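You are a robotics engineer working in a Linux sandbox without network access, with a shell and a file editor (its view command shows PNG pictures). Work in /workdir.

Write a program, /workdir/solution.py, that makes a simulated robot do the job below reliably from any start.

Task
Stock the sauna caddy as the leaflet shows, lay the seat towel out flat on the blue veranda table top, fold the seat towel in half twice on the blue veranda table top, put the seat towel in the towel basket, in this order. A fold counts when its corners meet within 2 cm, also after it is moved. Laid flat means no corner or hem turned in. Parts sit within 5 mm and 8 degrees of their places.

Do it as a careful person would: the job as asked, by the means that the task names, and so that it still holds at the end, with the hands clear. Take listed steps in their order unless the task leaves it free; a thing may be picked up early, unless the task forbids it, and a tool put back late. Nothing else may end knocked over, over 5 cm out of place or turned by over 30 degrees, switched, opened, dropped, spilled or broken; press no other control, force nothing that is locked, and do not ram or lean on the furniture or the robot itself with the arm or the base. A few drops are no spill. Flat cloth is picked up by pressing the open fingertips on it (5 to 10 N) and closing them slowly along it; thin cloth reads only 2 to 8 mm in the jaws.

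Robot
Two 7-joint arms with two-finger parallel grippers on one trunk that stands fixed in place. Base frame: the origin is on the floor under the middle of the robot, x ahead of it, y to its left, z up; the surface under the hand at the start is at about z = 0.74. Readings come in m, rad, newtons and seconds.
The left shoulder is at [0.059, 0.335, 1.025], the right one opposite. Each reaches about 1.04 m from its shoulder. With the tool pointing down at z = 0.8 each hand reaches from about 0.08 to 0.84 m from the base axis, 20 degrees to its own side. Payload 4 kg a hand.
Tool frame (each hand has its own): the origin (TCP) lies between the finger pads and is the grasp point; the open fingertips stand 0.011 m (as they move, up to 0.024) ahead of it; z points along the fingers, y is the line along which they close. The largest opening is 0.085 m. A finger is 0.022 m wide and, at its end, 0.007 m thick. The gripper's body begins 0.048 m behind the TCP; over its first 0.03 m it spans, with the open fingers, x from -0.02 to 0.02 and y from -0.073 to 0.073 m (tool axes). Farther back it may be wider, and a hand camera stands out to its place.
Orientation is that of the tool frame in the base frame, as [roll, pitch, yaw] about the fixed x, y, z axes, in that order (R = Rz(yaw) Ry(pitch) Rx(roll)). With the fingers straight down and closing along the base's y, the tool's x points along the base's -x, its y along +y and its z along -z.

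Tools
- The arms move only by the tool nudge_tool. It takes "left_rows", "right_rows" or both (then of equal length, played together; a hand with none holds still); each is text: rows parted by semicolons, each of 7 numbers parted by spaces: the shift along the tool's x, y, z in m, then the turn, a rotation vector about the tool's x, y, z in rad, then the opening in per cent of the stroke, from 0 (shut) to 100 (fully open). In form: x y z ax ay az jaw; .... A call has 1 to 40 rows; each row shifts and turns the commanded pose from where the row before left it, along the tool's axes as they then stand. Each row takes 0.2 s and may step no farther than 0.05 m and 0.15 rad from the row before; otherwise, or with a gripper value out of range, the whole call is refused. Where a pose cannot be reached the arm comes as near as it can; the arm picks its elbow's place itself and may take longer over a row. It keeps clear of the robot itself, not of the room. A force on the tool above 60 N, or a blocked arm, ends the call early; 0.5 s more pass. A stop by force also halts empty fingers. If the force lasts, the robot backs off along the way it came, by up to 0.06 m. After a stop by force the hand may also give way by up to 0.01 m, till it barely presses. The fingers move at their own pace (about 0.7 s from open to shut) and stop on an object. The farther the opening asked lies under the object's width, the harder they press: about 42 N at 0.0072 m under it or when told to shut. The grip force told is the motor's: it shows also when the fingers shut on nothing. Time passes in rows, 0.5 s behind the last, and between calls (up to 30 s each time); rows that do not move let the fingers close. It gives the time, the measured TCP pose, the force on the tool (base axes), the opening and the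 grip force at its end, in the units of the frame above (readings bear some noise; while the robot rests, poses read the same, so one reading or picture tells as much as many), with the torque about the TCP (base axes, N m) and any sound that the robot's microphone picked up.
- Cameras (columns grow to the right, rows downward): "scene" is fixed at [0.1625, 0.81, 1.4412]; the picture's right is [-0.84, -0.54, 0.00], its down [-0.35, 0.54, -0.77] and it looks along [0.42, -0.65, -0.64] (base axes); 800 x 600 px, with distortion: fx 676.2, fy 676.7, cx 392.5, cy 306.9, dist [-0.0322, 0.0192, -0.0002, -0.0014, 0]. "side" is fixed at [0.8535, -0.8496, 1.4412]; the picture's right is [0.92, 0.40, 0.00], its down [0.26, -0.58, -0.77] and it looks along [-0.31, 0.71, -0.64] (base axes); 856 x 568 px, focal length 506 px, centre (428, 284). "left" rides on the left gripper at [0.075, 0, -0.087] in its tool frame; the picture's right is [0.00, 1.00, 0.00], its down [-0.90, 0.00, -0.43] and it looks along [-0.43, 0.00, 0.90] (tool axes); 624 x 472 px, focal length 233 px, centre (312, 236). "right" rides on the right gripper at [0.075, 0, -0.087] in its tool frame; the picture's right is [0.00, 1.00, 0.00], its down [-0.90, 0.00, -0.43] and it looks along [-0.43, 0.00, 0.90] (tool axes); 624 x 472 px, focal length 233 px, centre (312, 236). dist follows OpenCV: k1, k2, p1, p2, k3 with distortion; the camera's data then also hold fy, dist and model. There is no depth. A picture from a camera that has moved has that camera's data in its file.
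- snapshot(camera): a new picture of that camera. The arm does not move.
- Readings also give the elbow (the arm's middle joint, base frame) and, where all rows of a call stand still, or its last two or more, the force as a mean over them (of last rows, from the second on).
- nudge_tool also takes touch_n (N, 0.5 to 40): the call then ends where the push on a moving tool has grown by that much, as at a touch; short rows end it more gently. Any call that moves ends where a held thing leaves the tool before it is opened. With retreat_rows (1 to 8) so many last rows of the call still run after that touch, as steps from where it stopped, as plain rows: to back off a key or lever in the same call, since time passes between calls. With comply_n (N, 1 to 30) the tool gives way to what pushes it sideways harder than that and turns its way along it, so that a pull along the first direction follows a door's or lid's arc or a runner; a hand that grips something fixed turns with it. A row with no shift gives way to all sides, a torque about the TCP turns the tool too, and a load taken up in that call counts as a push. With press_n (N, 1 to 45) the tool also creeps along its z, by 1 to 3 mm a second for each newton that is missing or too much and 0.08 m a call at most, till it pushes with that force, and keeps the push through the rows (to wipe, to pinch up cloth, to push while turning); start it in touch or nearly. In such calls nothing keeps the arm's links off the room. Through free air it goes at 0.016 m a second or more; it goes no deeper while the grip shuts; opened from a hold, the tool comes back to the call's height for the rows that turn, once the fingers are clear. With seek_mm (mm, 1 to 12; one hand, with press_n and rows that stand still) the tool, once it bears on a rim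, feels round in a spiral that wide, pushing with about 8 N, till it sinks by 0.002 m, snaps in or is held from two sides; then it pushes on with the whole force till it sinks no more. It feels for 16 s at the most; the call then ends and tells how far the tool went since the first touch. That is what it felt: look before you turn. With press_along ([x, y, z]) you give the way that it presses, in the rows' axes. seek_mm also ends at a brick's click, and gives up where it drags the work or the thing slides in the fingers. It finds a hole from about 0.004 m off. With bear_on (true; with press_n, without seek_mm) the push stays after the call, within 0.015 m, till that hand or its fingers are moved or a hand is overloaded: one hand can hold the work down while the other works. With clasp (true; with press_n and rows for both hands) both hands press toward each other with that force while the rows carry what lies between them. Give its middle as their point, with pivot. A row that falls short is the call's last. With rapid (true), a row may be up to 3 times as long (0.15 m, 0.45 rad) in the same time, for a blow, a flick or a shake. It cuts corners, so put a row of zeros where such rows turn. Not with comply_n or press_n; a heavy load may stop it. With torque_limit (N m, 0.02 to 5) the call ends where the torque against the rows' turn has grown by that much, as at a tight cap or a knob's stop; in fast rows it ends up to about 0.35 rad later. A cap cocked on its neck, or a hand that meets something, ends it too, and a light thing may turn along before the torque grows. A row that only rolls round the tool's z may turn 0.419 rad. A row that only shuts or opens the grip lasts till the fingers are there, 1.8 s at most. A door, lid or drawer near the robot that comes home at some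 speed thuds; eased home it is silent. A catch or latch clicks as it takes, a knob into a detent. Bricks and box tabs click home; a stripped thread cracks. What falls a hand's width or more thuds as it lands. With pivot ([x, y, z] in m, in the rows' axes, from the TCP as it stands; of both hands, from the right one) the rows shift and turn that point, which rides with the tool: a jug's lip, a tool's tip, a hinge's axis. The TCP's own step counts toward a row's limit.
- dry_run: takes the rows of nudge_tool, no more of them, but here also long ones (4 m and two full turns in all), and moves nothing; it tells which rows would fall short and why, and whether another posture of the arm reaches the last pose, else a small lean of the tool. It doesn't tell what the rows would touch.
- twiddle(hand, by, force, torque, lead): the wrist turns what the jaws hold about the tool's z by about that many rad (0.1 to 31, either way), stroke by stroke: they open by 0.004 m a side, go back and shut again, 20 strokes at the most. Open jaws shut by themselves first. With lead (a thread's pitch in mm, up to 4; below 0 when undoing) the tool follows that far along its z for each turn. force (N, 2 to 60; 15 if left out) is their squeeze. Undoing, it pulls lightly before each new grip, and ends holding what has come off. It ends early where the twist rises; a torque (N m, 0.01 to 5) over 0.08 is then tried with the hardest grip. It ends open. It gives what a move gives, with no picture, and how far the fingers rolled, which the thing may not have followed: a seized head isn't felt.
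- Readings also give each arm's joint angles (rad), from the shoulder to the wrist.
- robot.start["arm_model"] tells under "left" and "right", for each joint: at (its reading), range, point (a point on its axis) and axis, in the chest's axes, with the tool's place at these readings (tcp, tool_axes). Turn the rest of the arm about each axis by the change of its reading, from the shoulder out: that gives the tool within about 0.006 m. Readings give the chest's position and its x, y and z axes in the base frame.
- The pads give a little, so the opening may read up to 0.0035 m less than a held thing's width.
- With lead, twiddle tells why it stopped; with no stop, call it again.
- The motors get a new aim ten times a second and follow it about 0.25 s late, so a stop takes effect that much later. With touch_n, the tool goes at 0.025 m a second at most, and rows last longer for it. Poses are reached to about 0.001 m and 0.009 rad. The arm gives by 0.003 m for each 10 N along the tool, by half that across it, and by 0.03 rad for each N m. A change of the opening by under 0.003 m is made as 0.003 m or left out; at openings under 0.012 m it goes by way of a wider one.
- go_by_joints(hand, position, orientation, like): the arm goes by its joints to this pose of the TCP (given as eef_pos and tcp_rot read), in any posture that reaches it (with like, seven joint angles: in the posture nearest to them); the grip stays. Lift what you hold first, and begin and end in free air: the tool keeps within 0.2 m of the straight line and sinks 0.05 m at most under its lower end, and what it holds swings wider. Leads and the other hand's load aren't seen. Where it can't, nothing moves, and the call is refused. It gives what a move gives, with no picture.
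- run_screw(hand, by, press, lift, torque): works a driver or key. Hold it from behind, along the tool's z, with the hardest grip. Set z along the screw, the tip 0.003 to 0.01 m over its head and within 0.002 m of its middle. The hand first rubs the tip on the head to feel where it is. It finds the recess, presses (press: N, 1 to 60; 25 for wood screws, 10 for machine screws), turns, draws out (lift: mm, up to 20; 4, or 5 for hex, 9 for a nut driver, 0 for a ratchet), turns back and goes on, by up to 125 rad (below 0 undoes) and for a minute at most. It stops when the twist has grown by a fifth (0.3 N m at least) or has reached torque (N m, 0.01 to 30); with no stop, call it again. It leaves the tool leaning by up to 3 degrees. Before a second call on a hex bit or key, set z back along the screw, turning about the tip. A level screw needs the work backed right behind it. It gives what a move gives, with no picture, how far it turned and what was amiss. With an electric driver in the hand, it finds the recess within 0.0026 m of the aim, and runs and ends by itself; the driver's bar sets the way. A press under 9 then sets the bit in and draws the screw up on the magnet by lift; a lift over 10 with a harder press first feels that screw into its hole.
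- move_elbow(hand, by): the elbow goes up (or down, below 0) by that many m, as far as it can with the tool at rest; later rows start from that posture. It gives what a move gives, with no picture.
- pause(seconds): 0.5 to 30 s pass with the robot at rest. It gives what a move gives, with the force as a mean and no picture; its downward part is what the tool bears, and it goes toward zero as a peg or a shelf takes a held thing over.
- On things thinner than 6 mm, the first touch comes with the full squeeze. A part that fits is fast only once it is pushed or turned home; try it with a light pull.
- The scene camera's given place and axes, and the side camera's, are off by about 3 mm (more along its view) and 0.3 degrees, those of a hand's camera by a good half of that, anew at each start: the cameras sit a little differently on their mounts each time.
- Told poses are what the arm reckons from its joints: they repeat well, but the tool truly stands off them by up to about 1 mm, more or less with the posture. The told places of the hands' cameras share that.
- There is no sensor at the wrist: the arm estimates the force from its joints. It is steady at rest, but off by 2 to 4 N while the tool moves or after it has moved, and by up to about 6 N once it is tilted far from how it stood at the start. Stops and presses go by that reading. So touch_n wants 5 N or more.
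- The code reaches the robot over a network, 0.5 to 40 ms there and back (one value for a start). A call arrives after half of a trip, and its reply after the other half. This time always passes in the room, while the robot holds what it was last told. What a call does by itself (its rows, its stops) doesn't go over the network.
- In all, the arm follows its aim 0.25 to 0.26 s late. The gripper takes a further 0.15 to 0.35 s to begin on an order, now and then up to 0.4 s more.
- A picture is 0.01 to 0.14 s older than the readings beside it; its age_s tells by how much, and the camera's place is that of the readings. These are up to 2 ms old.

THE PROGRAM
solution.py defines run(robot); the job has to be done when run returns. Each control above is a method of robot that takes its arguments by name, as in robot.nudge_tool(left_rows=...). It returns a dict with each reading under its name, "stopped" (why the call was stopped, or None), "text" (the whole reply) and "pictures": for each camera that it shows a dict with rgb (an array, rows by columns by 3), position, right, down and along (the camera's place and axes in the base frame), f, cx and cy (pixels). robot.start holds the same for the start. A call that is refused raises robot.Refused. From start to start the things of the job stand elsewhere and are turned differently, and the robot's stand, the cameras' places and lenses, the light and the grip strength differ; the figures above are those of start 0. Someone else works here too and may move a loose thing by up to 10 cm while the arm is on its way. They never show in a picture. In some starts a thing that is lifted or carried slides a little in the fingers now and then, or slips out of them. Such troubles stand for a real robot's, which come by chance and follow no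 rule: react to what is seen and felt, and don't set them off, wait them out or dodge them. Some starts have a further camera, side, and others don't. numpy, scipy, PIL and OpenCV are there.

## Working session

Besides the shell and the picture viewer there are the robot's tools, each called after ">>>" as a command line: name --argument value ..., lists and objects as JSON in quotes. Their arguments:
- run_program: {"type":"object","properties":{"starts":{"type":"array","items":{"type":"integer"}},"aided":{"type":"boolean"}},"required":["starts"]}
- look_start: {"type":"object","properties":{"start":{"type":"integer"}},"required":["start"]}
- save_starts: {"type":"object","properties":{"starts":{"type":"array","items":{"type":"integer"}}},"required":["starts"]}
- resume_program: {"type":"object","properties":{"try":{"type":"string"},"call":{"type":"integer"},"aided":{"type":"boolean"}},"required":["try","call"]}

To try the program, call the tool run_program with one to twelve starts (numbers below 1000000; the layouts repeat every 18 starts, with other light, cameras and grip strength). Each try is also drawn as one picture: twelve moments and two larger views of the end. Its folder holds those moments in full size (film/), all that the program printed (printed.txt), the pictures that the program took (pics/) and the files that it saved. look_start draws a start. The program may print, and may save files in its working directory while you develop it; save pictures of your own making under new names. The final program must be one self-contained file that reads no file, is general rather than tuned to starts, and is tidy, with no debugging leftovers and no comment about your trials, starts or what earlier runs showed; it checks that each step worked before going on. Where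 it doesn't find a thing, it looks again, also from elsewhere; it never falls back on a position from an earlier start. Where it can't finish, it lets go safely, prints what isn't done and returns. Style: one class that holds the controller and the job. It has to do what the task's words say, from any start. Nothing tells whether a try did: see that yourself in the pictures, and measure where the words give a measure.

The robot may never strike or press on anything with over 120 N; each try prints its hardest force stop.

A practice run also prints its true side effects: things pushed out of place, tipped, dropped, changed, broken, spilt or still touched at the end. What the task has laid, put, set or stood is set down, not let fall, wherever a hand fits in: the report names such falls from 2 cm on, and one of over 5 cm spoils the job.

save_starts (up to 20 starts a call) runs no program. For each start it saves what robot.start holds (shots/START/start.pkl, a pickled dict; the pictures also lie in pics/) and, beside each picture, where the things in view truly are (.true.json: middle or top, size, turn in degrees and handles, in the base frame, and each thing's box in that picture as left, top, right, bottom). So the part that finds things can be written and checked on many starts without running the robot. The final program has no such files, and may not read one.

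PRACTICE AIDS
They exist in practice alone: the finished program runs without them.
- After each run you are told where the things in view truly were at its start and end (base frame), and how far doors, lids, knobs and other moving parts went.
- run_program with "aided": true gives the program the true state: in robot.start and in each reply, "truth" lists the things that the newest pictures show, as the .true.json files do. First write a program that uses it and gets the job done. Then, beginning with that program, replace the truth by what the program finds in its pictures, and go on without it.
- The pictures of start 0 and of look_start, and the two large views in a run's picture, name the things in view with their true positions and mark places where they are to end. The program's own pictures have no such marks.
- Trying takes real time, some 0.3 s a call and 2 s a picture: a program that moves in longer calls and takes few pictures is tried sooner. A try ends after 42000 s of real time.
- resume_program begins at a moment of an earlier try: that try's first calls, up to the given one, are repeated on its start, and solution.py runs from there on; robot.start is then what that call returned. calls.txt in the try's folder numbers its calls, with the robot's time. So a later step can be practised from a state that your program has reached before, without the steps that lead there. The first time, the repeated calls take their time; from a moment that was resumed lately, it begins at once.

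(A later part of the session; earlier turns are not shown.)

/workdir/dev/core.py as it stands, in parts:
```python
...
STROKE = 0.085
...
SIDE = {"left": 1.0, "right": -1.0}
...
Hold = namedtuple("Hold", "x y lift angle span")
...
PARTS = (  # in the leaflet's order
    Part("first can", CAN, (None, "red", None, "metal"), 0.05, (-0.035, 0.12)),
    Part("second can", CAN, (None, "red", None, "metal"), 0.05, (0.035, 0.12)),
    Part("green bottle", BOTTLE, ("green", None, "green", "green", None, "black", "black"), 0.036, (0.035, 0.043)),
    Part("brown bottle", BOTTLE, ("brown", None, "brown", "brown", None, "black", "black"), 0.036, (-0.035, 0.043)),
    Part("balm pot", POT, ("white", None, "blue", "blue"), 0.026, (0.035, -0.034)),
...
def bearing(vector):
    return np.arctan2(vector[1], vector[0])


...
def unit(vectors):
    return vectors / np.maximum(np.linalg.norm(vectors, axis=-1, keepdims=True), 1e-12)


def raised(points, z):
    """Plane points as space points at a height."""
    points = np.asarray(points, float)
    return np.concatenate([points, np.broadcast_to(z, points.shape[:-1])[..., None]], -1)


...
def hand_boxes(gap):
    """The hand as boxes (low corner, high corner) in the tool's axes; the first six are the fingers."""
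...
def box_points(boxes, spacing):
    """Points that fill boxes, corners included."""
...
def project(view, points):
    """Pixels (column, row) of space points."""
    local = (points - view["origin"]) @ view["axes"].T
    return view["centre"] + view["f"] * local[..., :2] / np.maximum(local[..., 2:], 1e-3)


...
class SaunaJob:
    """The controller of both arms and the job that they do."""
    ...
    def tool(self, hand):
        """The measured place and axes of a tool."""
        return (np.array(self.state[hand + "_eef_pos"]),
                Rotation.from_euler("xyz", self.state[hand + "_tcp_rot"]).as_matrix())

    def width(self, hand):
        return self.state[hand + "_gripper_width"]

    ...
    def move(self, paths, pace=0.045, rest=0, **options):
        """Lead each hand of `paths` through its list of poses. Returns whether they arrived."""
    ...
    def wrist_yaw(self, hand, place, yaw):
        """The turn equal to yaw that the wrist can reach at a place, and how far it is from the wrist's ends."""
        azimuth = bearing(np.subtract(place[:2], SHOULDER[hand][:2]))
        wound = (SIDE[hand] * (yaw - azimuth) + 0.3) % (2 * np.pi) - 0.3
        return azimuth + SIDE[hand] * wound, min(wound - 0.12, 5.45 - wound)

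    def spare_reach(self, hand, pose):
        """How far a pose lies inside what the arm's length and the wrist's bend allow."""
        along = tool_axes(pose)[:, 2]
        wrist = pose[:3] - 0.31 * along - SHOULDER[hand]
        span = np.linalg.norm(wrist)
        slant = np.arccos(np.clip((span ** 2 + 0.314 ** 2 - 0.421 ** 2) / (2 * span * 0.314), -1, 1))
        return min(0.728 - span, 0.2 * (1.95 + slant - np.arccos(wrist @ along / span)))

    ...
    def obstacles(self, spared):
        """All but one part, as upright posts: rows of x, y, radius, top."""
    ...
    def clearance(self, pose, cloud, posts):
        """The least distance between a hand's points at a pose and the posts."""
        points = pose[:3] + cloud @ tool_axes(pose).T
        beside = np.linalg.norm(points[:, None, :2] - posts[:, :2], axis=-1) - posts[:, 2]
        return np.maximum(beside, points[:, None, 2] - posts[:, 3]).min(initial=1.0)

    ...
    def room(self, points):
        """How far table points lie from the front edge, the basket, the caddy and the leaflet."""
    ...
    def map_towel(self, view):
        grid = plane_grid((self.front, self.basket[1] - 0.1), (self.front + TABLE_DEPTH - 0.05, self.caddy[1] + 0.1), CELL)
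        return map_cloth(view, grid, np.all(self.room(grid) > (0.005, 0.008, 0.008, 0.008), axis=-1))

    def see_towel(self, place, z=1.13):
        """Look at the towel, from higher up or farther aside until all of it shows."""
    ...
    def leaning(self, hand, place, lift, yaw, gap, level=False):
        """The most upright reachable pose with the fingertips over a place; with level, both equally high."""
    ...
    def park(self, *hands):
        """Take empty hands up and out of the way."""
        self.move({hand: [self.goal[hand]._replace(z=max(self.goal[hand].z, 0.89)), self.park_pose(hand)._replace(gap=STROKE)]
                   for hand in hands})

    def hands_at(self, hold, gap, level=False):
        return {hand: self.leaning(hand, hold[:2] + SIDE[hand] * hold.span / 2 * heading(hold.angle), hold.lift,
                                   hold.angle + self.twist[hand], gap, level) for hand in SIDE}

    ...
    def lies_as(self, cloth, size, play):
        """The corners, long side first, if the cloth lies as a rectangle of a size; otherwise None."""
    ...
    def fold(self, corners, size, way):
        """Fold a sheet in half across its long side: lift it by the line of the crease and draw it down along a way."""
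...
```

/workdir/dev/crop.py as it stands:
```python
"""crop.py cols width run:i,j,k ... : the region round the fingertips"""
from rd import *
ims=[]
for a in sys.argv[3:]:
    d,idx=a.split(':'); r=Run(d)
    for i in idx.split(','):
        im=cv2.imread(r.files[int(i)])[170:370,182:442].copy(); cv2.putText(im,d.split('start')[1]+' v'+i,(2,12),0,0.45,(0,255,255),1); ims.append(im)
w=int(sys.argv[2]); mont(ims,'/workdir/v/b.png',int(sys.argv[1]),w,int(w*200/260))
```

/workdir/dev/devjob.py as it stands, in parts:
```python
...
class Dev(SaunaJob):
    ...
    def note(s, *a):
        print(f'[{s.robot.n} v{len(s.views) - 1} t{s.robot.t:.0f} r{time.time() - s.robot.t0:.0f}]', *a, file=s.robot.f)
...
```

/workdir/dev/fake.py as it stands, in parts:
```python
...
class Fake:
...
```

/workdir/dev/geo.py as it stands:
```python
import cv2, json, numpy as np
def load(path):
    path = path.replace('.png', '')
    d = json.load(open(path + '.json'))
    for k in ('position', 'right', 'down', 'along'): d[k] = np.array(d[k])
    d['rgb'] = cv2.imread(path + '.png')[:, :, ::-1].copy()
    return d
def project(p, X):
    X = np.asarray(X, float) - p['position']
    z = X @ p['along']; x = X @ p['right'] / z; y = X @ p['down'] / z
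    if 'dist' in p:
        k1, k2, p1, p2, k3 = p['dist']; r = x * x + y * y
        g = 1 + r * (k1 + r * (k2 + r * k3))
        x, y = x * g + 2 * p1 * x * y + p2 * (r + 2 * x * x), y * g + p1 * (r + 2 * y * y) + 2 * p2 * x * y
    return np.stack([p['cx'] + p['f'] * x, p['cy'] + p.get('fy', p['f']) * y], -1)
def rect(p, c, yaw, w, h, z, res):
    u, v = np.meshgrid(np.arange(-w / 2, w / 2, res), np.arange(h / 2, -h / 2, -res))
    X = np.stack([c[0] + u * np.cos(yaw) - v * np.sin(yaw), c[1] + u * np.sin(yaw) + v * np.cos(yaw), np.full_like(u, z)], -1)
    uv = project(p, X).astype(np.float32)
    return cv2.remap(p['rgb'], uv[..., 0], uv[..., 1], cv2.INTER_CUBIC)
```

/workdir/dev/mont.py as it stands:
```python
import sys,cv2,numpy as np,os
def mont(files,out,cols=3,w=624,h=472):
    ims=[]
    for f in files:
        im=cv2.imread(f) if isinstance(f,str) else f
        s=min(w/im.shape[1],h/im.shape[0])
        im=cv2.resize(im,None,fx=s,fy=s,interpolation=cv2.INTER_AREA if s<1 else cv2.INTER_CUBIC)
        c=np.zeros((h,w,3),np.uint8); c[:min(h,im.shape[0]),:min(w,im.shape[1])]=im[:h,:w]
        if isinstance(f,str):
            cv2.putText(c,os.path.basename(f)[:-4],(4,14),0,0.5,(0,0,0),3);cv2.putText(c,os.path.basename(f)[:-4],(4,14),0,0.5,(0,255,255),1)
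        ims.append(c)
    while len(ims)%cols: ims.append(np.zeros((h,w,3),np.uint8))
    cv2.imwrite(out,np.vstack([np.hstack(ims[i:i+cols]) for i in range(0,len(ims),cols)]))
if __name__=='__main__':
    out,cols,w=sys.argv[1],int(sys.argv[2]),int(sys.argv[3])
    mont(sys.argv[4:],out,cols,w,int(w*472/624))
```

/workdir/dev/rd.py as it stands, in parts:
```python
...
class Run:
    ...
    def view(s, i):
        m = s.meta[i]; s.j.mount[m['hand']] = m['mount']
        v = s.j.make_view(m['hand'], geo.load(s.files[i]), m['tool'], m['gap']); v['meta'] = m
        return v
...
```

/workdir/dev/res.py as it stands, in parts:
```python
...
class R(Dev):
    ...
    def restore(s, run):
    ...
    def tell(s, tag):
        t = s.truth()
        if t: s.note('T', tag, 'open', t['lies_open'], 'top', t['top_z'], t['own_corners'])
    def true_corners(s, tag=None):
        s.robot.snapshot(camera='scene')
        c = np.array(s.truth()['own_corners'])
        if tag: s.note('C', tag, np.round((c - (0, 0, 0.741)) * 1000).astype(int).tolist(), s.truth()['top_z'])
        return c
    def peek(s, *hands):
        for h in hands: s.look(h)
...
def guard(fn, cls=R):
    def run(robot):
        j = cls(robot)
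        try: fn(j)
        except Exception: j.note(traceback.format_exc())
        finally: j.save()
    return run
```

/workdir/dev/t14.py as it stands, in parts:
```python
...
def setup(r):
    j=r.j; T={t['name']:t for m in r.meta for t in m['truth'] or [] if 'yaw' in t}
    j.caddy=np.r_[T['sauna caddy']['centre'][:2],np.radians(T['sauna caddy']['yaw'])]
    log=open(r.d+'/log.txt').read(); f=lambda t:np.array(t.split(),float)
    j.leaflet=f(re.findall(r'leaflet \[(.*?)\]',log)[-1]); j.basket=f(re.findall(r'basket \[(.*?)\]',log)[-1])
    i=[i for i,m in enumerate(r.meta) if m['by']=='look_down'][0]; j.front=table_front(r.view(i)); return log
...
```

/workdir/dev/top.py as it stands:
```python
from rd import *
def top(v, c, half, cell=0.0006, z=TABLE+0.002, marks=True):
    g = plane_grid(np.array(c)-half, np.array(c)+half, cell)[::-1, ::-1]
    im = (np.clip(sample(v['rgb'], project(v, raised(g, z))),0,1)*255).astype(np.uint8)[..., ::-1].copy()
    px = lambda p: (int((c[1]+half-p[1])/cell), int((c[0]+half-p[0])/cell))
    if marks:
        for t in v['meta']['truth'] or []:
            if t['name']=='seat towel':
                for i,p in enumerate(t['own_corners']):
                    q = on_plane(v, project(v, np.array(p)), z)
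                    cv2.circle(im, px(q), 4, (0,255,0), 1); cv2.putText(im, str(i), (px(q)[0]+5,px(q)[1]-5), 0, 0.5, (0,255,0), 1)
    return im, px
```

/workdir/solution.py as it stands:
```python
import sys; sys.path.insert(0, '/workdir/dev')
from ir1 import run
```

View /workdir/v/b.png

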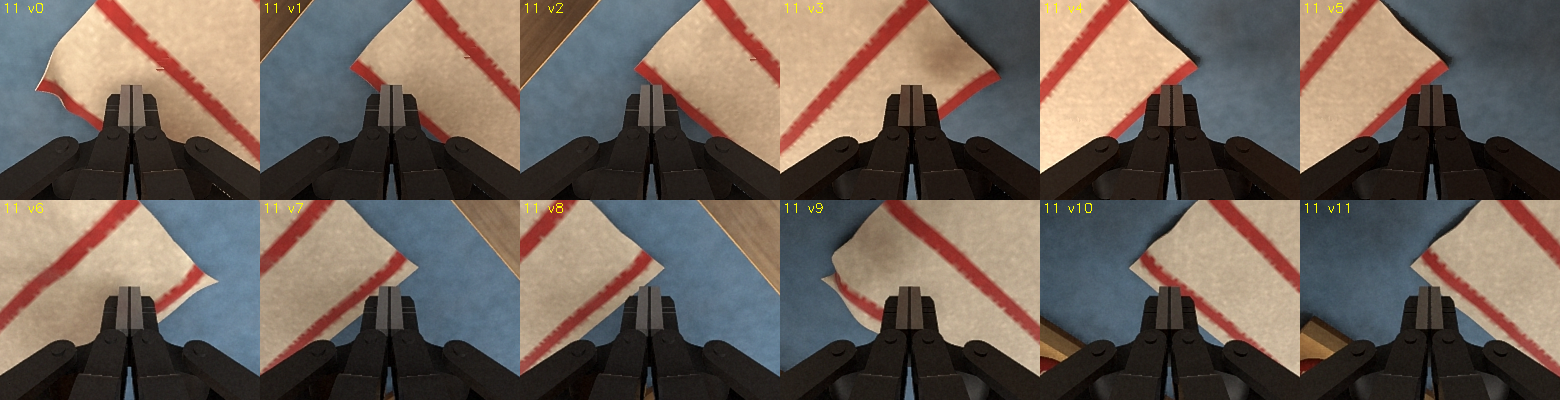

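```bash
cd /workdir/dev; for s in 8 11 14; do grep -h -A40 "T half" ../runs/012_start$s/log.txt | grep -E "touch|shut|hung|T " | cut -c1-190; done; python crop.py 6 260 012_start14:64,65,66,67,59,60 012_start8:84,85,86,87,79,80 012_start11:70,71,72,73,65,66
```

```text
[326 v83 t641 r2142] T half open 0.51 top 0.753 [[0.578, -0.158, 0.747], [0.558, -0.138, 0.741], [0.566, 0.185, 0.741], [0.568, 0.173, 0.741]]
[331 v83 t658 r2161] touch left [ 0.375  0.009  0.762  0.023  0.    -0.     0.04 ] 0.0018
[332 v83 t660 r2170] touch right [ 0.564  0.013  0.762 -3.118 -0.    -0.     0.04 ] 0.0016
[333 v83 t671 r2225] shut [(0.0025, [1.8, 1.8, 5.8]), (0.0025, [0.6, -3.4, 7.1])]
[336 v85 t674 r2243] hung True [0.0025, 0.0025]
[346 v88 t690 r2293] T quarter open 0.32 top 0.782 [[0.569, 0.041, 0.741], [0.38, 0.009, 0.741], [0.478, 0.105, 0.747], [0.562, 0.062, 0.741]]
[267 v69 t487 r1322] T half open 0.51 top 0.761 [[0.56, 0.204, 0.742], [0.556, 0.197, 0.741], [0.559, -0.135, 0.748], [0.567, -0.13, 0.751]]
[272 v69 t505 r1344] touch left [ 0.364  0.029  0.764  0.033  0.    -0.     0.03 ] 0.0021
[273 v69 t507 r1355] touch right [ 0.554  0.035  0.764 -3.109 -0.    -0.     0.03 ] 0.0027
[274 v69 t516 r1424] shut [(0.0036, [1.8, 0.5, 4.5]), (0.0029, [1.1, -1.4, 5.0])]
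[277 v71 t519 r1447] hung True [0.0032, 0.0029]
[287 v74 t536 r1505] T quarter open 0.3 top 0.776 [[0.589, 0.063, 0.741], [0.422, 0.132, 0.741], [0.459, -0.038, 0.741], [0.564, 0.031, 0.755]]
[246 v63 t472 r1472] T half open 0.5 top 0.755 [[0.557, -0.053, 0.741], [0.519, -0.025, 0.741], [0.547, 0.283, 0.741], [0.547, 0.273, 0.753]]
[251 v63 t489 r1493] touch left [ 0.356  0.112  0.762  0.018  0.    -0.     0.04 ] 0.0028
[252 v63 t491 r1506] touch right [ 0.545  0.115  0.762 -3.123 -0.    -0.     0.04 ] 0.0031
[253 v63 t501 r1623] shut [(0.0064, [-1.4, 0.6, 7.4]), (0.0056, [0.6, -0.1, 5.9])]
[256 v65 t504 r1647] hung True [0.0059, 0.0056]
[266 v68 t519 r1711] T quarter open 0.26 top 0.76 [[0.587, 0.144, 0.741], [0.58, 0.151, 0.742], [0.584, 0.156, 0.744], [0.578, 0.149, 0.76]]
[271 v68 t536 r1733] touch left [ 0.386  0.149  0.762 -0.014  0.    -0.     0.04 ] 0.0046
[272 v68 t538 r1745] touch right [ 0.568  0.146  0.762 -3.155 -0.    -0.     0.04 ] 0.005
[273 v68 t547 r1823] shut [(0.002, [-0.6, -0.4, 7.5]), (0.0064, [0.3, -1.0, 5.4])]
[276 v70 t548 r1834] hung False [0.002, 0.0]
[283 v71 t561 r1871] T stowed open 0.25 top 0.806 [[0.585, 0.156, 0.741], [0.577, 0.163, 0.741], [0.514, 0.328, 0.751], [0.51, 0.32, 0.75]]
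```

View /workdir/v/b.png

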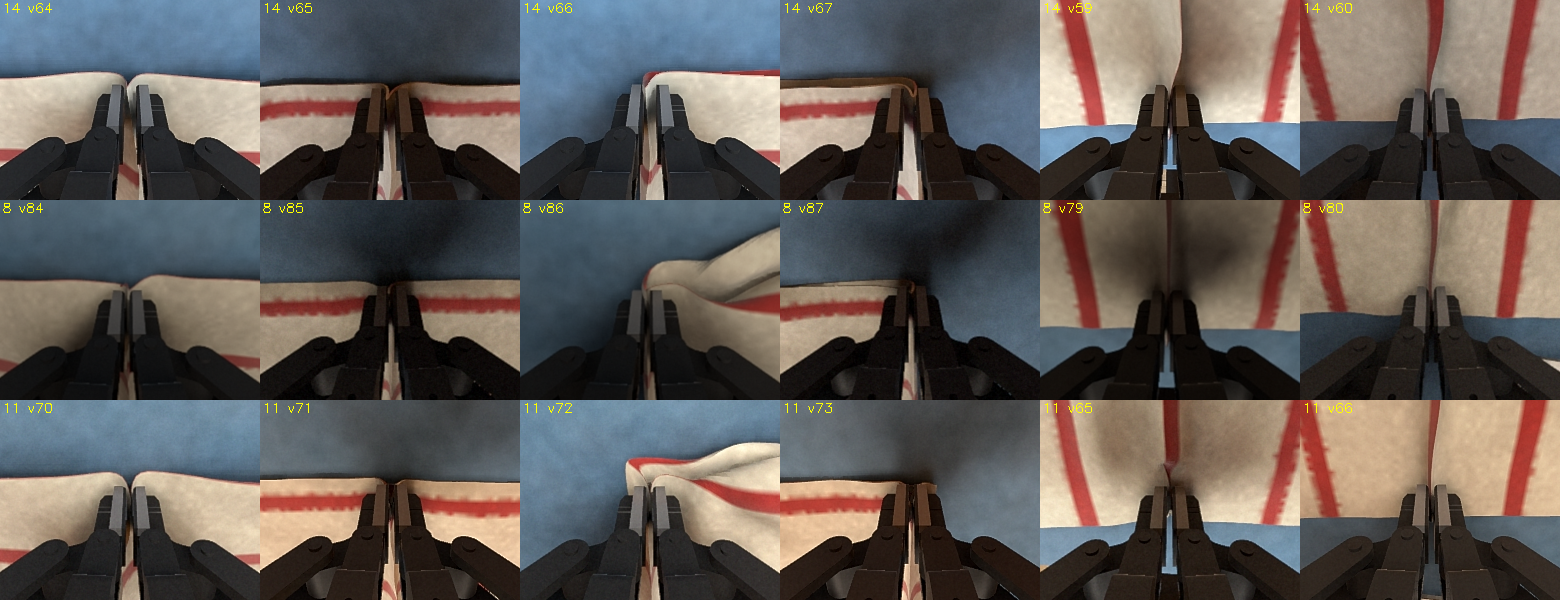

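```bash
cd /workdir/dev
cat > ir2.py <<'EOF'
from res import *
def pad(j, hand, place, way, gap=0.0):
    yaws = [j.wrist_yaw(hand, place, bearing(way) + k * np.pi / 2) for k in (1, -1)]
    yaw = min(yaws, key=lambda c: abs(c[0] - j.goal[hand].yaw) + 10 * (c[1] < 0.35))[0]
    return lambda p, z: j.leaning(hand, p, z, yaw, gap, level=True)
def skim(j, c, ks):
    mid = c[:, :2].mean(0); paths = {}
    for k in ks:
        hand = 'left' if c[k, 1] > mid[1] else 'right'
        out = unit(unit(c[k, :2] - c[k - 1, :2]) + unit(c[k, :2] - c[(k + 1) % 4, :2]))
        at = pad(j, hand, c[k, :2], out); p = c[k, :2]
        paths[hand] = [at(p - 0.06 * out, 0.08), at(p - 0.06 * out, 0.02), at(p - 0.06 * out, 0.0045), at(p + 0.02 * out, 0.0045), at(p + 0.02 * out, 0.08)]
    j.move({h: p[:2] for h, p in paths.items()}); j.move({h: p[2:] for h, p in paths.items()}, pace=0.02)
def close(j, poses, depth, steps, wig):
    t0 = j.robot.t
    for hand, pose in poses.items(): j.go(hand, pose._replace(z=pose.z - 0.006), touch_n=6)
    hz = [round(1000 * (j.tool(h)[0][2] - p.z), 1) for h, p in poses.items()]
    low = {h: p._replace(z=j.tool(h)[0][2] - depth) for h, p in poses.items()}
    j.move({h: [p] for h, p in low.items()}, rest=2); f0 = [j.state[h + '_ft_force'][2] for h in poses]; t1 = j.robot.t
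    j.move({h: [p._replace(x=p.x + wig * (k % 2), gap=p.gap * (1 - k / steps)) for k in range(1, steps + 1)] for h, p in low.items()}, rest=3)
    w0 = [j.width(h) for h in poses]; f1 = [j.state[h + '_ft_force'][2] for h in poses]; t2 = j.robot.t
    j.move({h: [p._replace(z=p.z + 0.0015 * k, gap=0) for k in range(1, 9)] for h, p in low.items()}, rest=2)
    j.note('PINCH', round(poses['left'].gap, 3), depth, steps, wig, 'touch', hz, 'F', f0, f1, 'w', w0, 'lifted', [j.width(h) for h in poses], 'time', round(t2 - t1, 1))
    j.peek('right')
    j.move({h: [p._replace(gap=0, z=p.z + 0.001)] for h, p in low.items()})
    j.move({h: [p._replace(z=p.z + 0.0005)] for h, p in low.items()}, rest=4)
def main(j):
    j.restore('012_start11')
    c = j.true_corners('begin'); j.park(*SIDE)
    skim(j, c, (0, 1)); skim(j, c, (2, 3)); j.park(*SIDE); j.true_corners('skimmed')
    q = j.lies_as(j.see_towel(j.site), TOWEL, 0.01); j.tell('round')
    j.fold(q, TOWEL, np.array([-1.0, 0]))
    q = j.lies_as(j.see_towel(j.site, 1.05), (TOWEL[1], TOWEL[0] / 2), 0.02); j.tell('half')
    m = q.mean(0); j.park(*SIDE); j.twist = {'left': -np.pi, 'right': -2 * np.pi}
    for i, (gap, depth, steps, wig) in enumerate([(0.04, 0.006, 4, 0.001), (0.06, 0.002, 4, 0.002), (0.06, 0.007, 1, 0.001), (0.04, 0.0, 4, 0.003), (0.08, 0.004, 6, 0.002), (0.05, 0.01, 4, 0.002)]):
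        hold = Hold(m[0], m[1] + (-0.1, 0.0, 0.1, -0.05, 0.05, 0.0)[i], 0.0, np.pi, 0.19)
        poses = j.hands_at(hold, gap, True)
        j.move({h: [j.goal[h]._replace(z=max(j.goal[h].z, 0.81)), p._replace(z=p.z + 0.06, y=p.y + SIDE[h] * 0.15 * (i == 0)), p._replace(z=p.z + 0.06), p._replace(z=p.z + 0.012)] for h, p in poses.items()}, rest=1)
        close(j, poses, depth, steps, wig); j.true_corners(i)
    j.park(*SIDE); j.see_towel(j.site, 1.05); j.tell('half')
run = guard(main)
EOF
sed -i 's/ir1/ir2/' ../solution.py
```

```text
(no output)
```

>>> resume_program --try "012_start11" --call 210 --aided true

```text
start 11: the program ran to its end; ended at 534 s after 93 calls; force stops 3, the hardest at 63 N; side effects: none; picture: runs/014_start11/film.png
truly, at the start (base frame, m): sauna caddy middle [0.518, 0.431, 0.751], turned -89.0 degrees; brown scent bottle middle [0.473, 0.252, 0.785], turned -10.0 degrees; green scent bottle middle [0.456, 0.054, 0.785], turned 76.0 degrees; grey scent bottle middle [0.583, 0.138, 0.785], turned 20.0 degrees; foot balm pot middle [0.299, 0.191, 0.766], turned 135.0 degrees; round yellow soap middle [0.364, 0.019, 0.758], turned -65.0 degrees; round bath brush middle [0.482, 0.181, 0.773], turned -59.0 degrees; berry cordial can middle [0.591, 0.212, 0.786], turned 46.0 degrees; berry cordial can middle [0.641, -0.006, 0.786], turned 26.0 degrees; seat towel middle [0.446, -0.115, 0.759], its own corners [[0.456, -0.01, 0.741], [0.511, -0.158, 0.741], [0.392, -0.23, 0.742], [0.347, -0.063, 0.756]], 27% lying open; blue veranda table top top [0.62, -0.05, 0.74], turned -90.0 degrees; towel basket top [0.538, -0.43, 0.745], turned -114.0 degrees; towel basket middle [0.538, -0.43, 0.76], turned -114.0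 degrees; sauna caddy leaflet middle [0.83, 0.223, 0.873], turned -95.0 degrees
truly, at the end (base frame, m): sauna caddy middle [0.518, 0.431, 0.751], turned -89.0 degrees; brown scent bottle middle [0.561, 0.468, 0.793], turned -92.0 degrees; green scent bottle middle [0.563, 0.397, 0.793], turned 136.0 degrees; grey scent bottle middle [0.483, 0.466, 0.793], turned 19.0 degrees; foot balm pot middle [0.484, 0.395, 0.774], turned 135.0 degrees; round yellow soap middle [0.405, 0.463, 0.766], turned -65.0 degrees; round bath brush middle [0.407, 0.393, 0.781], turned -59.0 degrees; berry cordial can middle [0.639, 0.399, 0.794], turned 39.0 degrees; berry cordial can middle [0.637, 0.47, 0.794], turned 25.0 degrees; seat towel middle [0.477, 0.03, 0.745], its own corners [[0.588, 0.145, 0.747], [0.579, 0.168, 0.744], [0.583, -0.101, 0.741], [0.58, -0.099, 0.747]], 41% lying open; blue veranda table top top [0.62, -0.05, 0.74], turned -90.0 degrees; towel basket top [0.538, -0.43, 0.745], turned -114.0 degrees; towel basket middle [0.538, -0.43, 0.76], turned -114.0 degrees; sauna caddy leaflet middle [0.83, 0.223, 0.873], turned -95.0 degrees
```

```bash
cd /workdir/runs; d=$(ls -d 014*); tail -n +6 $d/log.txt | cut -c1-220
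```

```text
[1 v-1 t364 r1] C begin [[320, 266, 6], [327, -155, 19], [653, -159, 8], [648, 264, 0]] 0.76
[8 v-1 t384 r26] C skimmed [[320, 270, 3], [321, -162, 9], [653, -159, 8], [655, 273, 3]] 0.752
[10 v0 t386 r28] sheet [4. 2. 2. 1.] stray 5.6 area 1.02
[10 v0 t386 r28] T round open 1.0 top 0.752 [[0.32, 0.27, 0.744], [0.321, -0.162, 0.75], [0.653, -0.159, 0.749], [0.655, 0.273, 0.744]]
[15 v0 t399 r40] touch left [ 0.337  0.054  0.762  3.151 -0.     0.     0.04 ] 0.0019
[16 v0 t400 r45] touch right [0.641 0.056 0.762 0.009 0.    0.    0.04 ] 0.0019
[17 v0 t410 r93] shut [(0.0043, [-0.2, 0.6, 5.3]), (0.0025, [2.3, -2.8, 3.5])]
[20 v2 t417 r130] hung True [0.0025, 0.0025]
[29 v5 t429 r172] sheet [7. 2. 5. 3.] stray 3.2 area 1.038
[29 v5 t429 r172] T half open 0.51 top 0.752 [[0.579, 0.196, 0.746], [0.575, 0.197, 0.744], [0.576, -0.14, 0.741], [0.579, -0.141, 0.745]]
[36 v5 t448 r244] PINCH 0.04 0.006 4 0.001 touch [np.float64(2.4), np.float64(3.0)] F [7.7, 9.6] [20.1, 17.9] w [0.0043, 0.0029] lifted [0.0043, 0.0029] time 2.1
[46 v6 t460 r326] PINCH 0.06 0.002 4 0.002 touch [np.float64(2.5), np.float64(3.2)] F [4.2, 4.0] [17.5, 10.7] w [0.0122, 0.0058] lifted [0.0122, 0.0047] time 2.3
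[50 v7 t463 r345] C 1 [[578, 168, 6], [570, 180, 3], [575, -152, 0], [577, -149, 6]] 0.756
  [51] STOP stopped in row 3 (left hand): the held thing left the tool; the commanded pose is now the measured one
[56 v7 t480 r432] PINCH 0.06 0.007 1 0.001 touch [np.float64(2.9), np.float64(3.2)] F [14.8, 7.5] [36.2, 16.9] w [0.0277, 0.0061] lifted [0.0086, 0.0058] time 2.6
  [58] STOP stopped in row 1 (left hand): the force on the tool passed its limit at 63 N (the readings are from after the stop); the commanded pose is now the measured one
[60 v8 t484 r456] C 2 [[582, 188, 2], [573, 200, 5], [597, -103, 0], [598, -101, 6]] 0.763
[66 v8 t494 r504] PINCH 0.04 0.0 4 0.003 touch [np.float64(2.5), np.float64(2.8)] F [0.1, 0.7] [3.7, 2.0] w [0.0036, 0.0029] lifted [0.0036, 0.0029] time 1.9
[70 v9 t496 r518] C 3 [[579, 189, 7], [572, 202, 4], [597, -107, 0], [596, -103, 4]] 0.76
  [76] STOP stopped in row 3 (left hand): the force on the tool passed its limit at 62 N (the readings are from after the stop); the commanded pose is now the measured one
[76 v9 t507 r576] PINCH 0.08 0.004 6 0.002 touch [np.float64(2.8), np.float64(2.9)] F [8.0, 4.5] [34.9, 23.9] w [0.0266, 0.0133] lifted [0.0061, 0.0115] time 3.8
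[80 v10 t511 r602] C 4 [[576, 178, 6], [566, 196, 4], [594, -87, 0], [593, -84, 5]] 0.776
  [81] STOP stopped in row 2 (left hand): the held thing left the tool; the commanded pose is now the measured one
  [86] STOP stopped in row 3 (left hand): the force on the tool passed its limit at 63 N (the readings are from after the stop); the commanded pose is now the measured one
[86 v10 t523 r668] PINCH 0.05 0.01 4 0.002 touch [np.float64(2.6), np.float64(3.5)] F [18.6, 11.9] [41.1, 26.2] w [0.0112, 0.014] lifted [0.0083, 0.0094] time 2.7
[90 v11 t525 r685] C 5 [[587, 144, 6], [578, 168, 3], [586, -97, 0], [583, -95, 6]] 0.761
[93 v12 t534 r695] T half open 0.41 top 0.766 [[0.588, 0.145, 0.747], [0.579, 0.168, 0.744], [0.583, -0.101, 0.741], [0.58, -0.099, 0.747]]
```

```bash
cd /workdir/dev; python crop.py 3 400 014_start11:6,7,8,9,10,11; sed -n 28,32p ../runs/014_start11/calls.txt
```

```text
28 54.4 s snapshot
29 55.6 s nudge_tool
30 55.6 s snapshot
31 56.8 s nudge_tool
32 59.0 s nudge_tool
```

View /workdir/v/b.png

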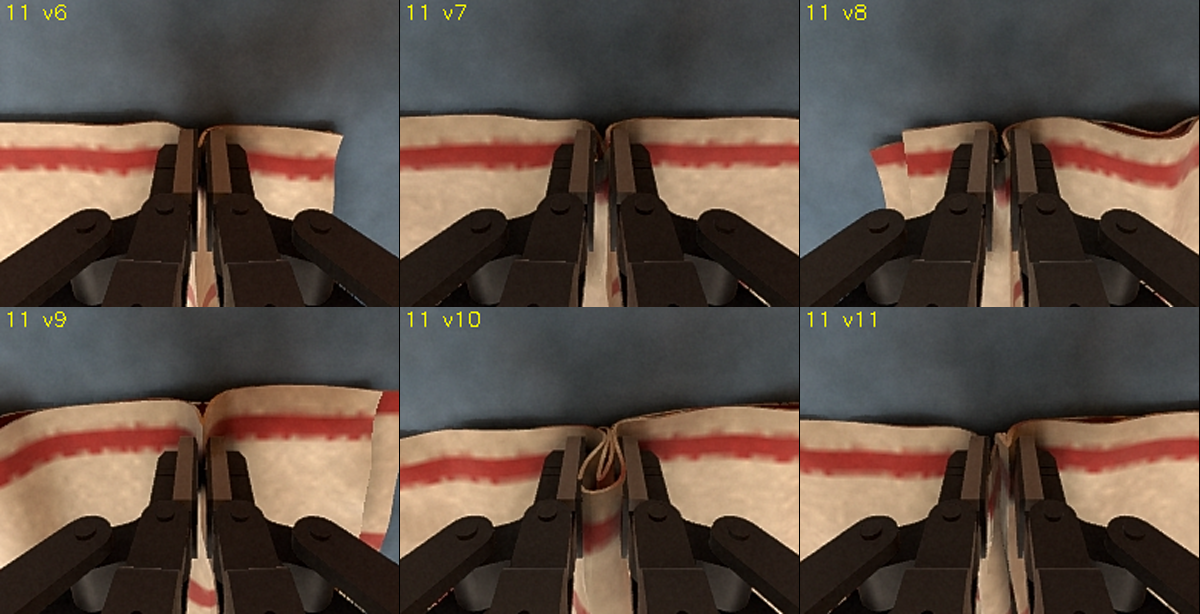

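```bash
cd /workdir/dev
cat > t17.py <<'EOF'
from rd import *
import re
from fake import Fake
SaunaJob.note=lambda s,*a:None
f = lambda t: np.array(t.split(), float)
for d in sorted(glob.glob('/workdir/runs/012*')):
    log=open(d+'/log.txt').read(); j=SaunaJob(Fake())
    j.caddy=f(re.findall(r'calibrated \[(.*?)\]', log)[-1]); j.leaflet = f(re.findall(r'leaflet \[(.*?)\]', log)[-1]); j.basket = f(re.findall(r'basket \[(.*?)\]', log)[-1])
    j.front = float(re.findall(r'front ([\d.]+)', log)[-1]); j.site = f(re.findall(r'site \[(.*?)\]', log)[-1]); j.stocked=list(PARTS)
    print(d[-11:],'front %.3f'%j.front,'site',j.site,'leaf',j.leaflet,re.findall(r'site \[.*?\] (.*)', log)[-1])
    for h in re.findall(r'no room \[(.*?)\]',log):
        hold=Hold(*f(h)); print('   hold',np.round(hold,2))
        for hand in SIDE:
            out=[]
            for k in range(-1,3):
                j.twist={x:SIDE[x]*np.pi*k for x in SIDE}; p=j.hands_at(hold,0.04,True)[hand]
                if abs(p.yaw-hold.angle-j.twist[hand])<0.5:
                    out.append('k%d reach %.3f clr %.3f p%.2f r%.2f room %s'%(k,j.spare_reach(hand,p),j.clearance(p,box_points(hand_boxes(0.04),0.02),j.obstacles(None)),p.pitch,p.roll,np.round(j.room(np.array(p[:2])),2)))
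            print('      ',hand,' | '.join(out))
EOF
python t17.py
```

```text
012_start10 front 0.274 site [0.49 0.11] leaf [ 0.7268  0.3878 -0.0285] [0.016  0.0159 0.0582 0.021 ]
012_start11 front 0.274 site [0.49  0.025] leaf [ 0.7348  0.2318 -0.0935] [0.016  0.017  0.041  0.0153]
012_start12 front 0.223 site [0.485 0.015] leaf [0.6788 0.3618 0.039 ] [ 0.062  -0.0114 -0.0112 -0.0111]
   hold [0.54 0.17 0.   0.66 0.28]
       left k0 reach 0.131 clr -0.005 p0.00 r-0.00 room [0.43 0.51 0.06 0.03] | k1 reach 0.131 clr -0.005 p-0.00 r0.00 room [0.43 0.51 0.06 0.03]
       right k0 reach 0.164 clr 0.179 p0.00 r0.00 room [0.21 0.37 0.24 0.27] | k1 reach 0.164 clr 0.146 p-0.00 r-0.00 room [0.21 0.37 0.24 0.27]
012_start13 front 0.274 site [ 0.48  -0.025] leaf [0.7308 0.2638 0.069 ] [ 0.006  -0.0255 -0.0263  0.0457]
   hold [ 0.52 -0.16  0.    2.43  0.3 ]
       left k-1 reach 0.196 clr 0.143 p0.00 r-0.00 room [0.13 0.21 0.33 0.36] | k0 reach 0.196 clr 0.117 p-0.00 r0.00 room [0.13 0.21 0.33 0.36]
       right k1 reach 0.150 clr 0.000 p0.00 r0.00 room [0.36 0.06 0.51 0.33] | k2 reach 0.150 clr 0.000 p-0.00 r-0.00 room [0.36 0.06 0.51 0.33]
   hold [ 0.47 -0.17  0.    2.53  0.22]
       left k-1 reach 0.175 clr 0.095 p0.00 r-0.00 room [0.11 0.16 0.38 0.4 ] | k0 reach 0.175 clr 0.089 p-0.00 r0.00 room [0.11 0.16 0.38 0.4 ]
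       right k1 reach 0.214 clr 0.000 p0.00 r0.00 room [0.29 0.04 0.48 0.34] | k2 reach 0.214 clr 0.000 p-0.00 r-0.00 room [0.29 0.04 0.48 0.34]
   hold [ 0.47 -0.17  0.    2.54  0.22]
       left k-1 reach 0.176 clr 0.095 p0.00 r-0.00 room [0.11 0.16 0.38 0.4 ] | k0 reach 0.176 clr 0.089 p-0.00 r0.00 room [0.11 0.16 0.38 0.4 ]
       right k1 reach 0.214 clr 0.000 p0.00 r0.00 room [0.29 0.04 0.47 0.34] | k2 reach 0.214 clr 0.000 p-0.00 r-0.00 room [0.29 0.04 0.47 0.34]
012_start14 front 0.274 site [0.48 0.11] leaf [0.7378 0.4468 0.0615] [0.006  0.0083 0.0055 0.0551]
012_start15 front 0.373 site [ 0.565 -0.01 ] leaf [ 0.7908  0.2308 -0.0535] [-0.008  -0.0101 -0.0072  0.0047]
012_start16 front 0.226 site [0.44  0.015] leaf [ 0.6683  0.2668 -0.026 ] [0.014  0.0231 0.082  0.0132]
   hold [ 0.48 -0.14  0.    2.51  0.28]
       left k-1 reach 0.225 clr 0.182 p0.00 r-0.00 room [0.15 0.25 0.44 0.31] | k0 reach 0.225 clr 0.153 p-0.00 r0.00 room [0.15 0.25 0.44 0.31]
       right k1 reach 0.176 clr 0.001 p0.00 r0.00 room [0.37 0.06 0.61 0.29] | k2 reach 0.176 clr 0.001 p-0.00 r-0.00 room [0.37 0.06 0.61 0.29]
   hold [ 0.48 -0.16  0.    2.39  0.27]
       left k-1 reach 0.212 clr 0.171 p0.00 r-0.00 room [0.15 0.24 0.46 0.31] | k0 reach 0.212 clr 0.139 p-0.00 r0.00 room [0.15 0.24 0.46 0.31]
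       right k1 reach 0.206 clr 0.000 p0.00 r0.00 room [0.35 0.03 0.64 0.32] | k2 reach 0.206 clr 0.000 p-0.00 r-0.00 room [0.35 0.03 0.64 0.32]
012_start17 front 0.274 site [0.48  0.135] leaf [0.7363 0.4743 0.0465] [ 0.006  -0.0067 -0.0053  0.052 ]
/012_start6 front 0.226 site [0.445 0.04 ] leaf [0.6763 0.4133 0.014 ] [0.019  0.0234 0.0447 0.0235]
/012_start7 front 0.223 site [0.46 0.02] leaf [0.6868 0.3013 0.0915] [0.037  0.0095 0.0141 0.0226]
   hold [ 0.48 -0.14  0.    2.6   0.25]
       left k-1 reach 0.212 clr 0.133 p0.00 r-0.00 room [0.15 0.2  0.4  0.38] | k0 reach 0.212 clr 0.114 p-0.00 r0.00 room [0.15 0.2  0.4  0.38]
       right k1 reach 0.188 clr 0.003 p0.00 r0.00 room [0.36 0.06 0.53 0.32] | k2 reach 0.188 clr 0.003 p-0.00 r-0.00 room [0.36 0.06 0.53 0.32]
/012_start8 front 0.277 site [0.48  0.005] leaf [ 0.7203  0.2868 -0.126 ] [0.003  0.0034 0.0584 0.0039]
/012_start9 front 0.325 site [0.505 0.03 ] leaf [0.8013 0.3253 0.029 ] [-0.02   -0.02   -0.0219  0.0886]
   hold [ 0.53 -0.04  0.    1.97  0.39]
       left k0 reach 0.282 clr 0.090 p-0.00 r-0.00 room [0.13 0.37 0.16 0.35] | k1 reach 0.282 clr 0.073 p0.00 r0.00 room [0.13 0.37 0.16 0.35]
       right k1 reach 0.166 clr -0.003 p0.00 r0.00 room [0.28 0.02 0.51 0.39] | k2 reach 0.166 clr -0.003 p-0.00 r-0.00 room [0.28 0.02 0.51 0.39]
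   hold [0.57 0.2  0.   0.66 0.28]
       left k0 reach 0.105 clr -0.023 p0.00 r-0.00 room [0.35 0.52 0.02 0.12] | k1 reach 0.105 clr -0.023 p-0.00 r0.00 room [0.35 0.52 0.02 0.12]
       right k0 reach 0.130 clr 0.127 p0.00 r0.00 room [0.13 0.34 0.19 0.35] | k1 reach 0.130 clr 0.113 p-0.00 r-0.00 room [0.13 0.34 0.19 0.35]
```

```bash
cd /workdir/dev; sed -n '/STOCKED/,$p' ../runs/012_start15/log.txt | sed -n 8,22p | cut -c1-260; grep -h "out of reach" ../runs/012_start1[01]/log.txt | cut -c1-260; python - <<'EOF'
from rd import *
r=Run('012_start15')
for i in range(40,50):
    m=r.meta[i]; print(i,m['by'],m['hand'],np.round(m['goal'][m['hand']],3),round(r.j.spare_reach(m['hand'],m['goal'][m['hand']]),3))
print(np.round(r.j.leaning('left',np.array([0.575,-0.01]),0.39,0.0,STROKE),3))
EOF
```

```text
[153 v45 t211 r265] sheet [ 588.  313. -133.  -55.] stray 642.8 area 0.283
[153 v45 t211 r265] hems []
  [155] !! left hand out of reach, approached as far as the arm can: row 15 (row 15: joint 4 at its end (1 is at the shoulder); short by 0.013 m and 0.0 rad)
[156 v45 t230 r280] touch left [ 0.813 -0.223  0.773  0.255  0.574 -0.593  0.04 ] 0.0
[157 v45 t234 r283] shut [(0.0, [0.9, 0.5, -0.8])]
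  [161] !! left hand out of reach, approached as far as the arm can: row 3 (row 3: joint 4 at its end (1 is at the shoulder); short by 0.002 m and 0.105 rad)
  [162] !! left hand out of reach, approached as far as the arm can: row 1 (row 1: joint 4 at its end (1 is at the shoulder); short by 0.006 m and 0.087 rad)
[162 v46 t239 r288] touch left [ 0.815 -0.232  0.771  1.826 -0.718 -0.482  0.04 ] 0.1154
  [163] !! left hand out of reach, approached as far as the arm can: row 1 (row 1: joint 4 at its end (1 is at the shoulder); short by 0.002 m and 0.105 rad)
[163 v46 t240 r288] shut [(0.04, [0.8, 0.0, -0.7])]
[166 v47 t248 r295] T kite open 0.27 top 0.802 [[0.556, -0.01, 0.741], [0.611, -0.158, 0.741], [0.492, -0.23, 0.742], [0.447, -0.064, 0.756]]
  [174] !! left hand out of reach, approached as far as the arm can: row 6 (row 6: joint 4 at its end (1 is at the shoulder); short by 0.034 m and 0.07 rad)
  [176] !! left hand out of reach, approached as far as the arm can: row 1 (row 1: joint 4 at its end (1 is at the shoulder); short by 0.035 m and 0.07 rad)
  [178] !! left hand out of reach, approached as far as the arm can: row 1 (row 1: joint 4 at its end (1 is at the shoulder); short by 0.035 m and 0.07 rad)
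[179 v51 t262 r309] T round open 0.27 top 0.802 [[0.556, -0.01, 0.741], [0.611, -0.158, 0.741], [0.492, -0.23, 0.742], [0.447, -0.064, 0.756]]
  [248] !! right hand out of reach, approached as far as the arm can: row 15 (row 15: joint 4 at its end (1 is at the shoulder); short by 0.02 m and 0.07 rad)
  [364] !! right hand out of reach, approached as far as the arm can: row 5 (row 5: joint 4 at its end (1 is at the shoulder); short by 0.008 m and 0.0 rad)
  [166] !! right hand out of reach, approached as far as the arm can: row 12 (row 12: joint 4 at its end (1 is at the shoulder); short by 0.023 m and 0.07 rad)
40 look_down right [ 0.36  -0.2    1.13   0.     0.     0.     0.085] 0.079
41 look_down right [ 0.55  -0.3    1.13  -0.179  0.     0.     0.085] 0.054
42 look_down left [ 0.574 -0.009  1.146  0.     0.133 -0.089  0.085] 0.017
43 look_down left [ 0.734 -0.178  1.172  0.004  0.665 -0.386  0.085] -0.009
44 look_down left [ 0.74  -0.185  1.175 -0.002  0.691 -0.402  0.085] -0.01
45 look_down left [ 0.746 -0.191  1.177  0.005  0.714 -0.424  0.085] -0.009
46 peek left [ 0.813 -0.223  0.772  0.255  0.574 -0.593  0.   ] 0.012
47 peek left [ 0.809 -0.222  0.886  0.47   0.414 -0.597  0.   ] -0.01
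48 look_down left [ 0.574 -0.009  1.146  0.     0.133 -0.089  0.085] 0.017
49 look_down left [ 0.728 -0.17   1.171  0.007  0.637 -0.372  0.085] -0.009
[ 0.574 -0.009  1.146  0.     0.133 -0.089  0.085]
```

```bash
cd /workdir/dev; python - <<'EOF'
from t14 import *
r=Run('012_start15'); setup(r); j=r.j
ims=[r.bgr(42),r.bgr(43)]
for i in (42,43):
    v=r.view(i); c=j.map_towel(v); p=project(v,raised(c.outline,TABLE)).astype(np.int32)
    cv2.polylines(ims[i-42],[p],True,(0,255,0),1); print(c.area,c.cut)
mont(ims,'/workdir/v/a.png',2,624,472)
EOF
```

```text
0.054207 True
0.0523665 True
```

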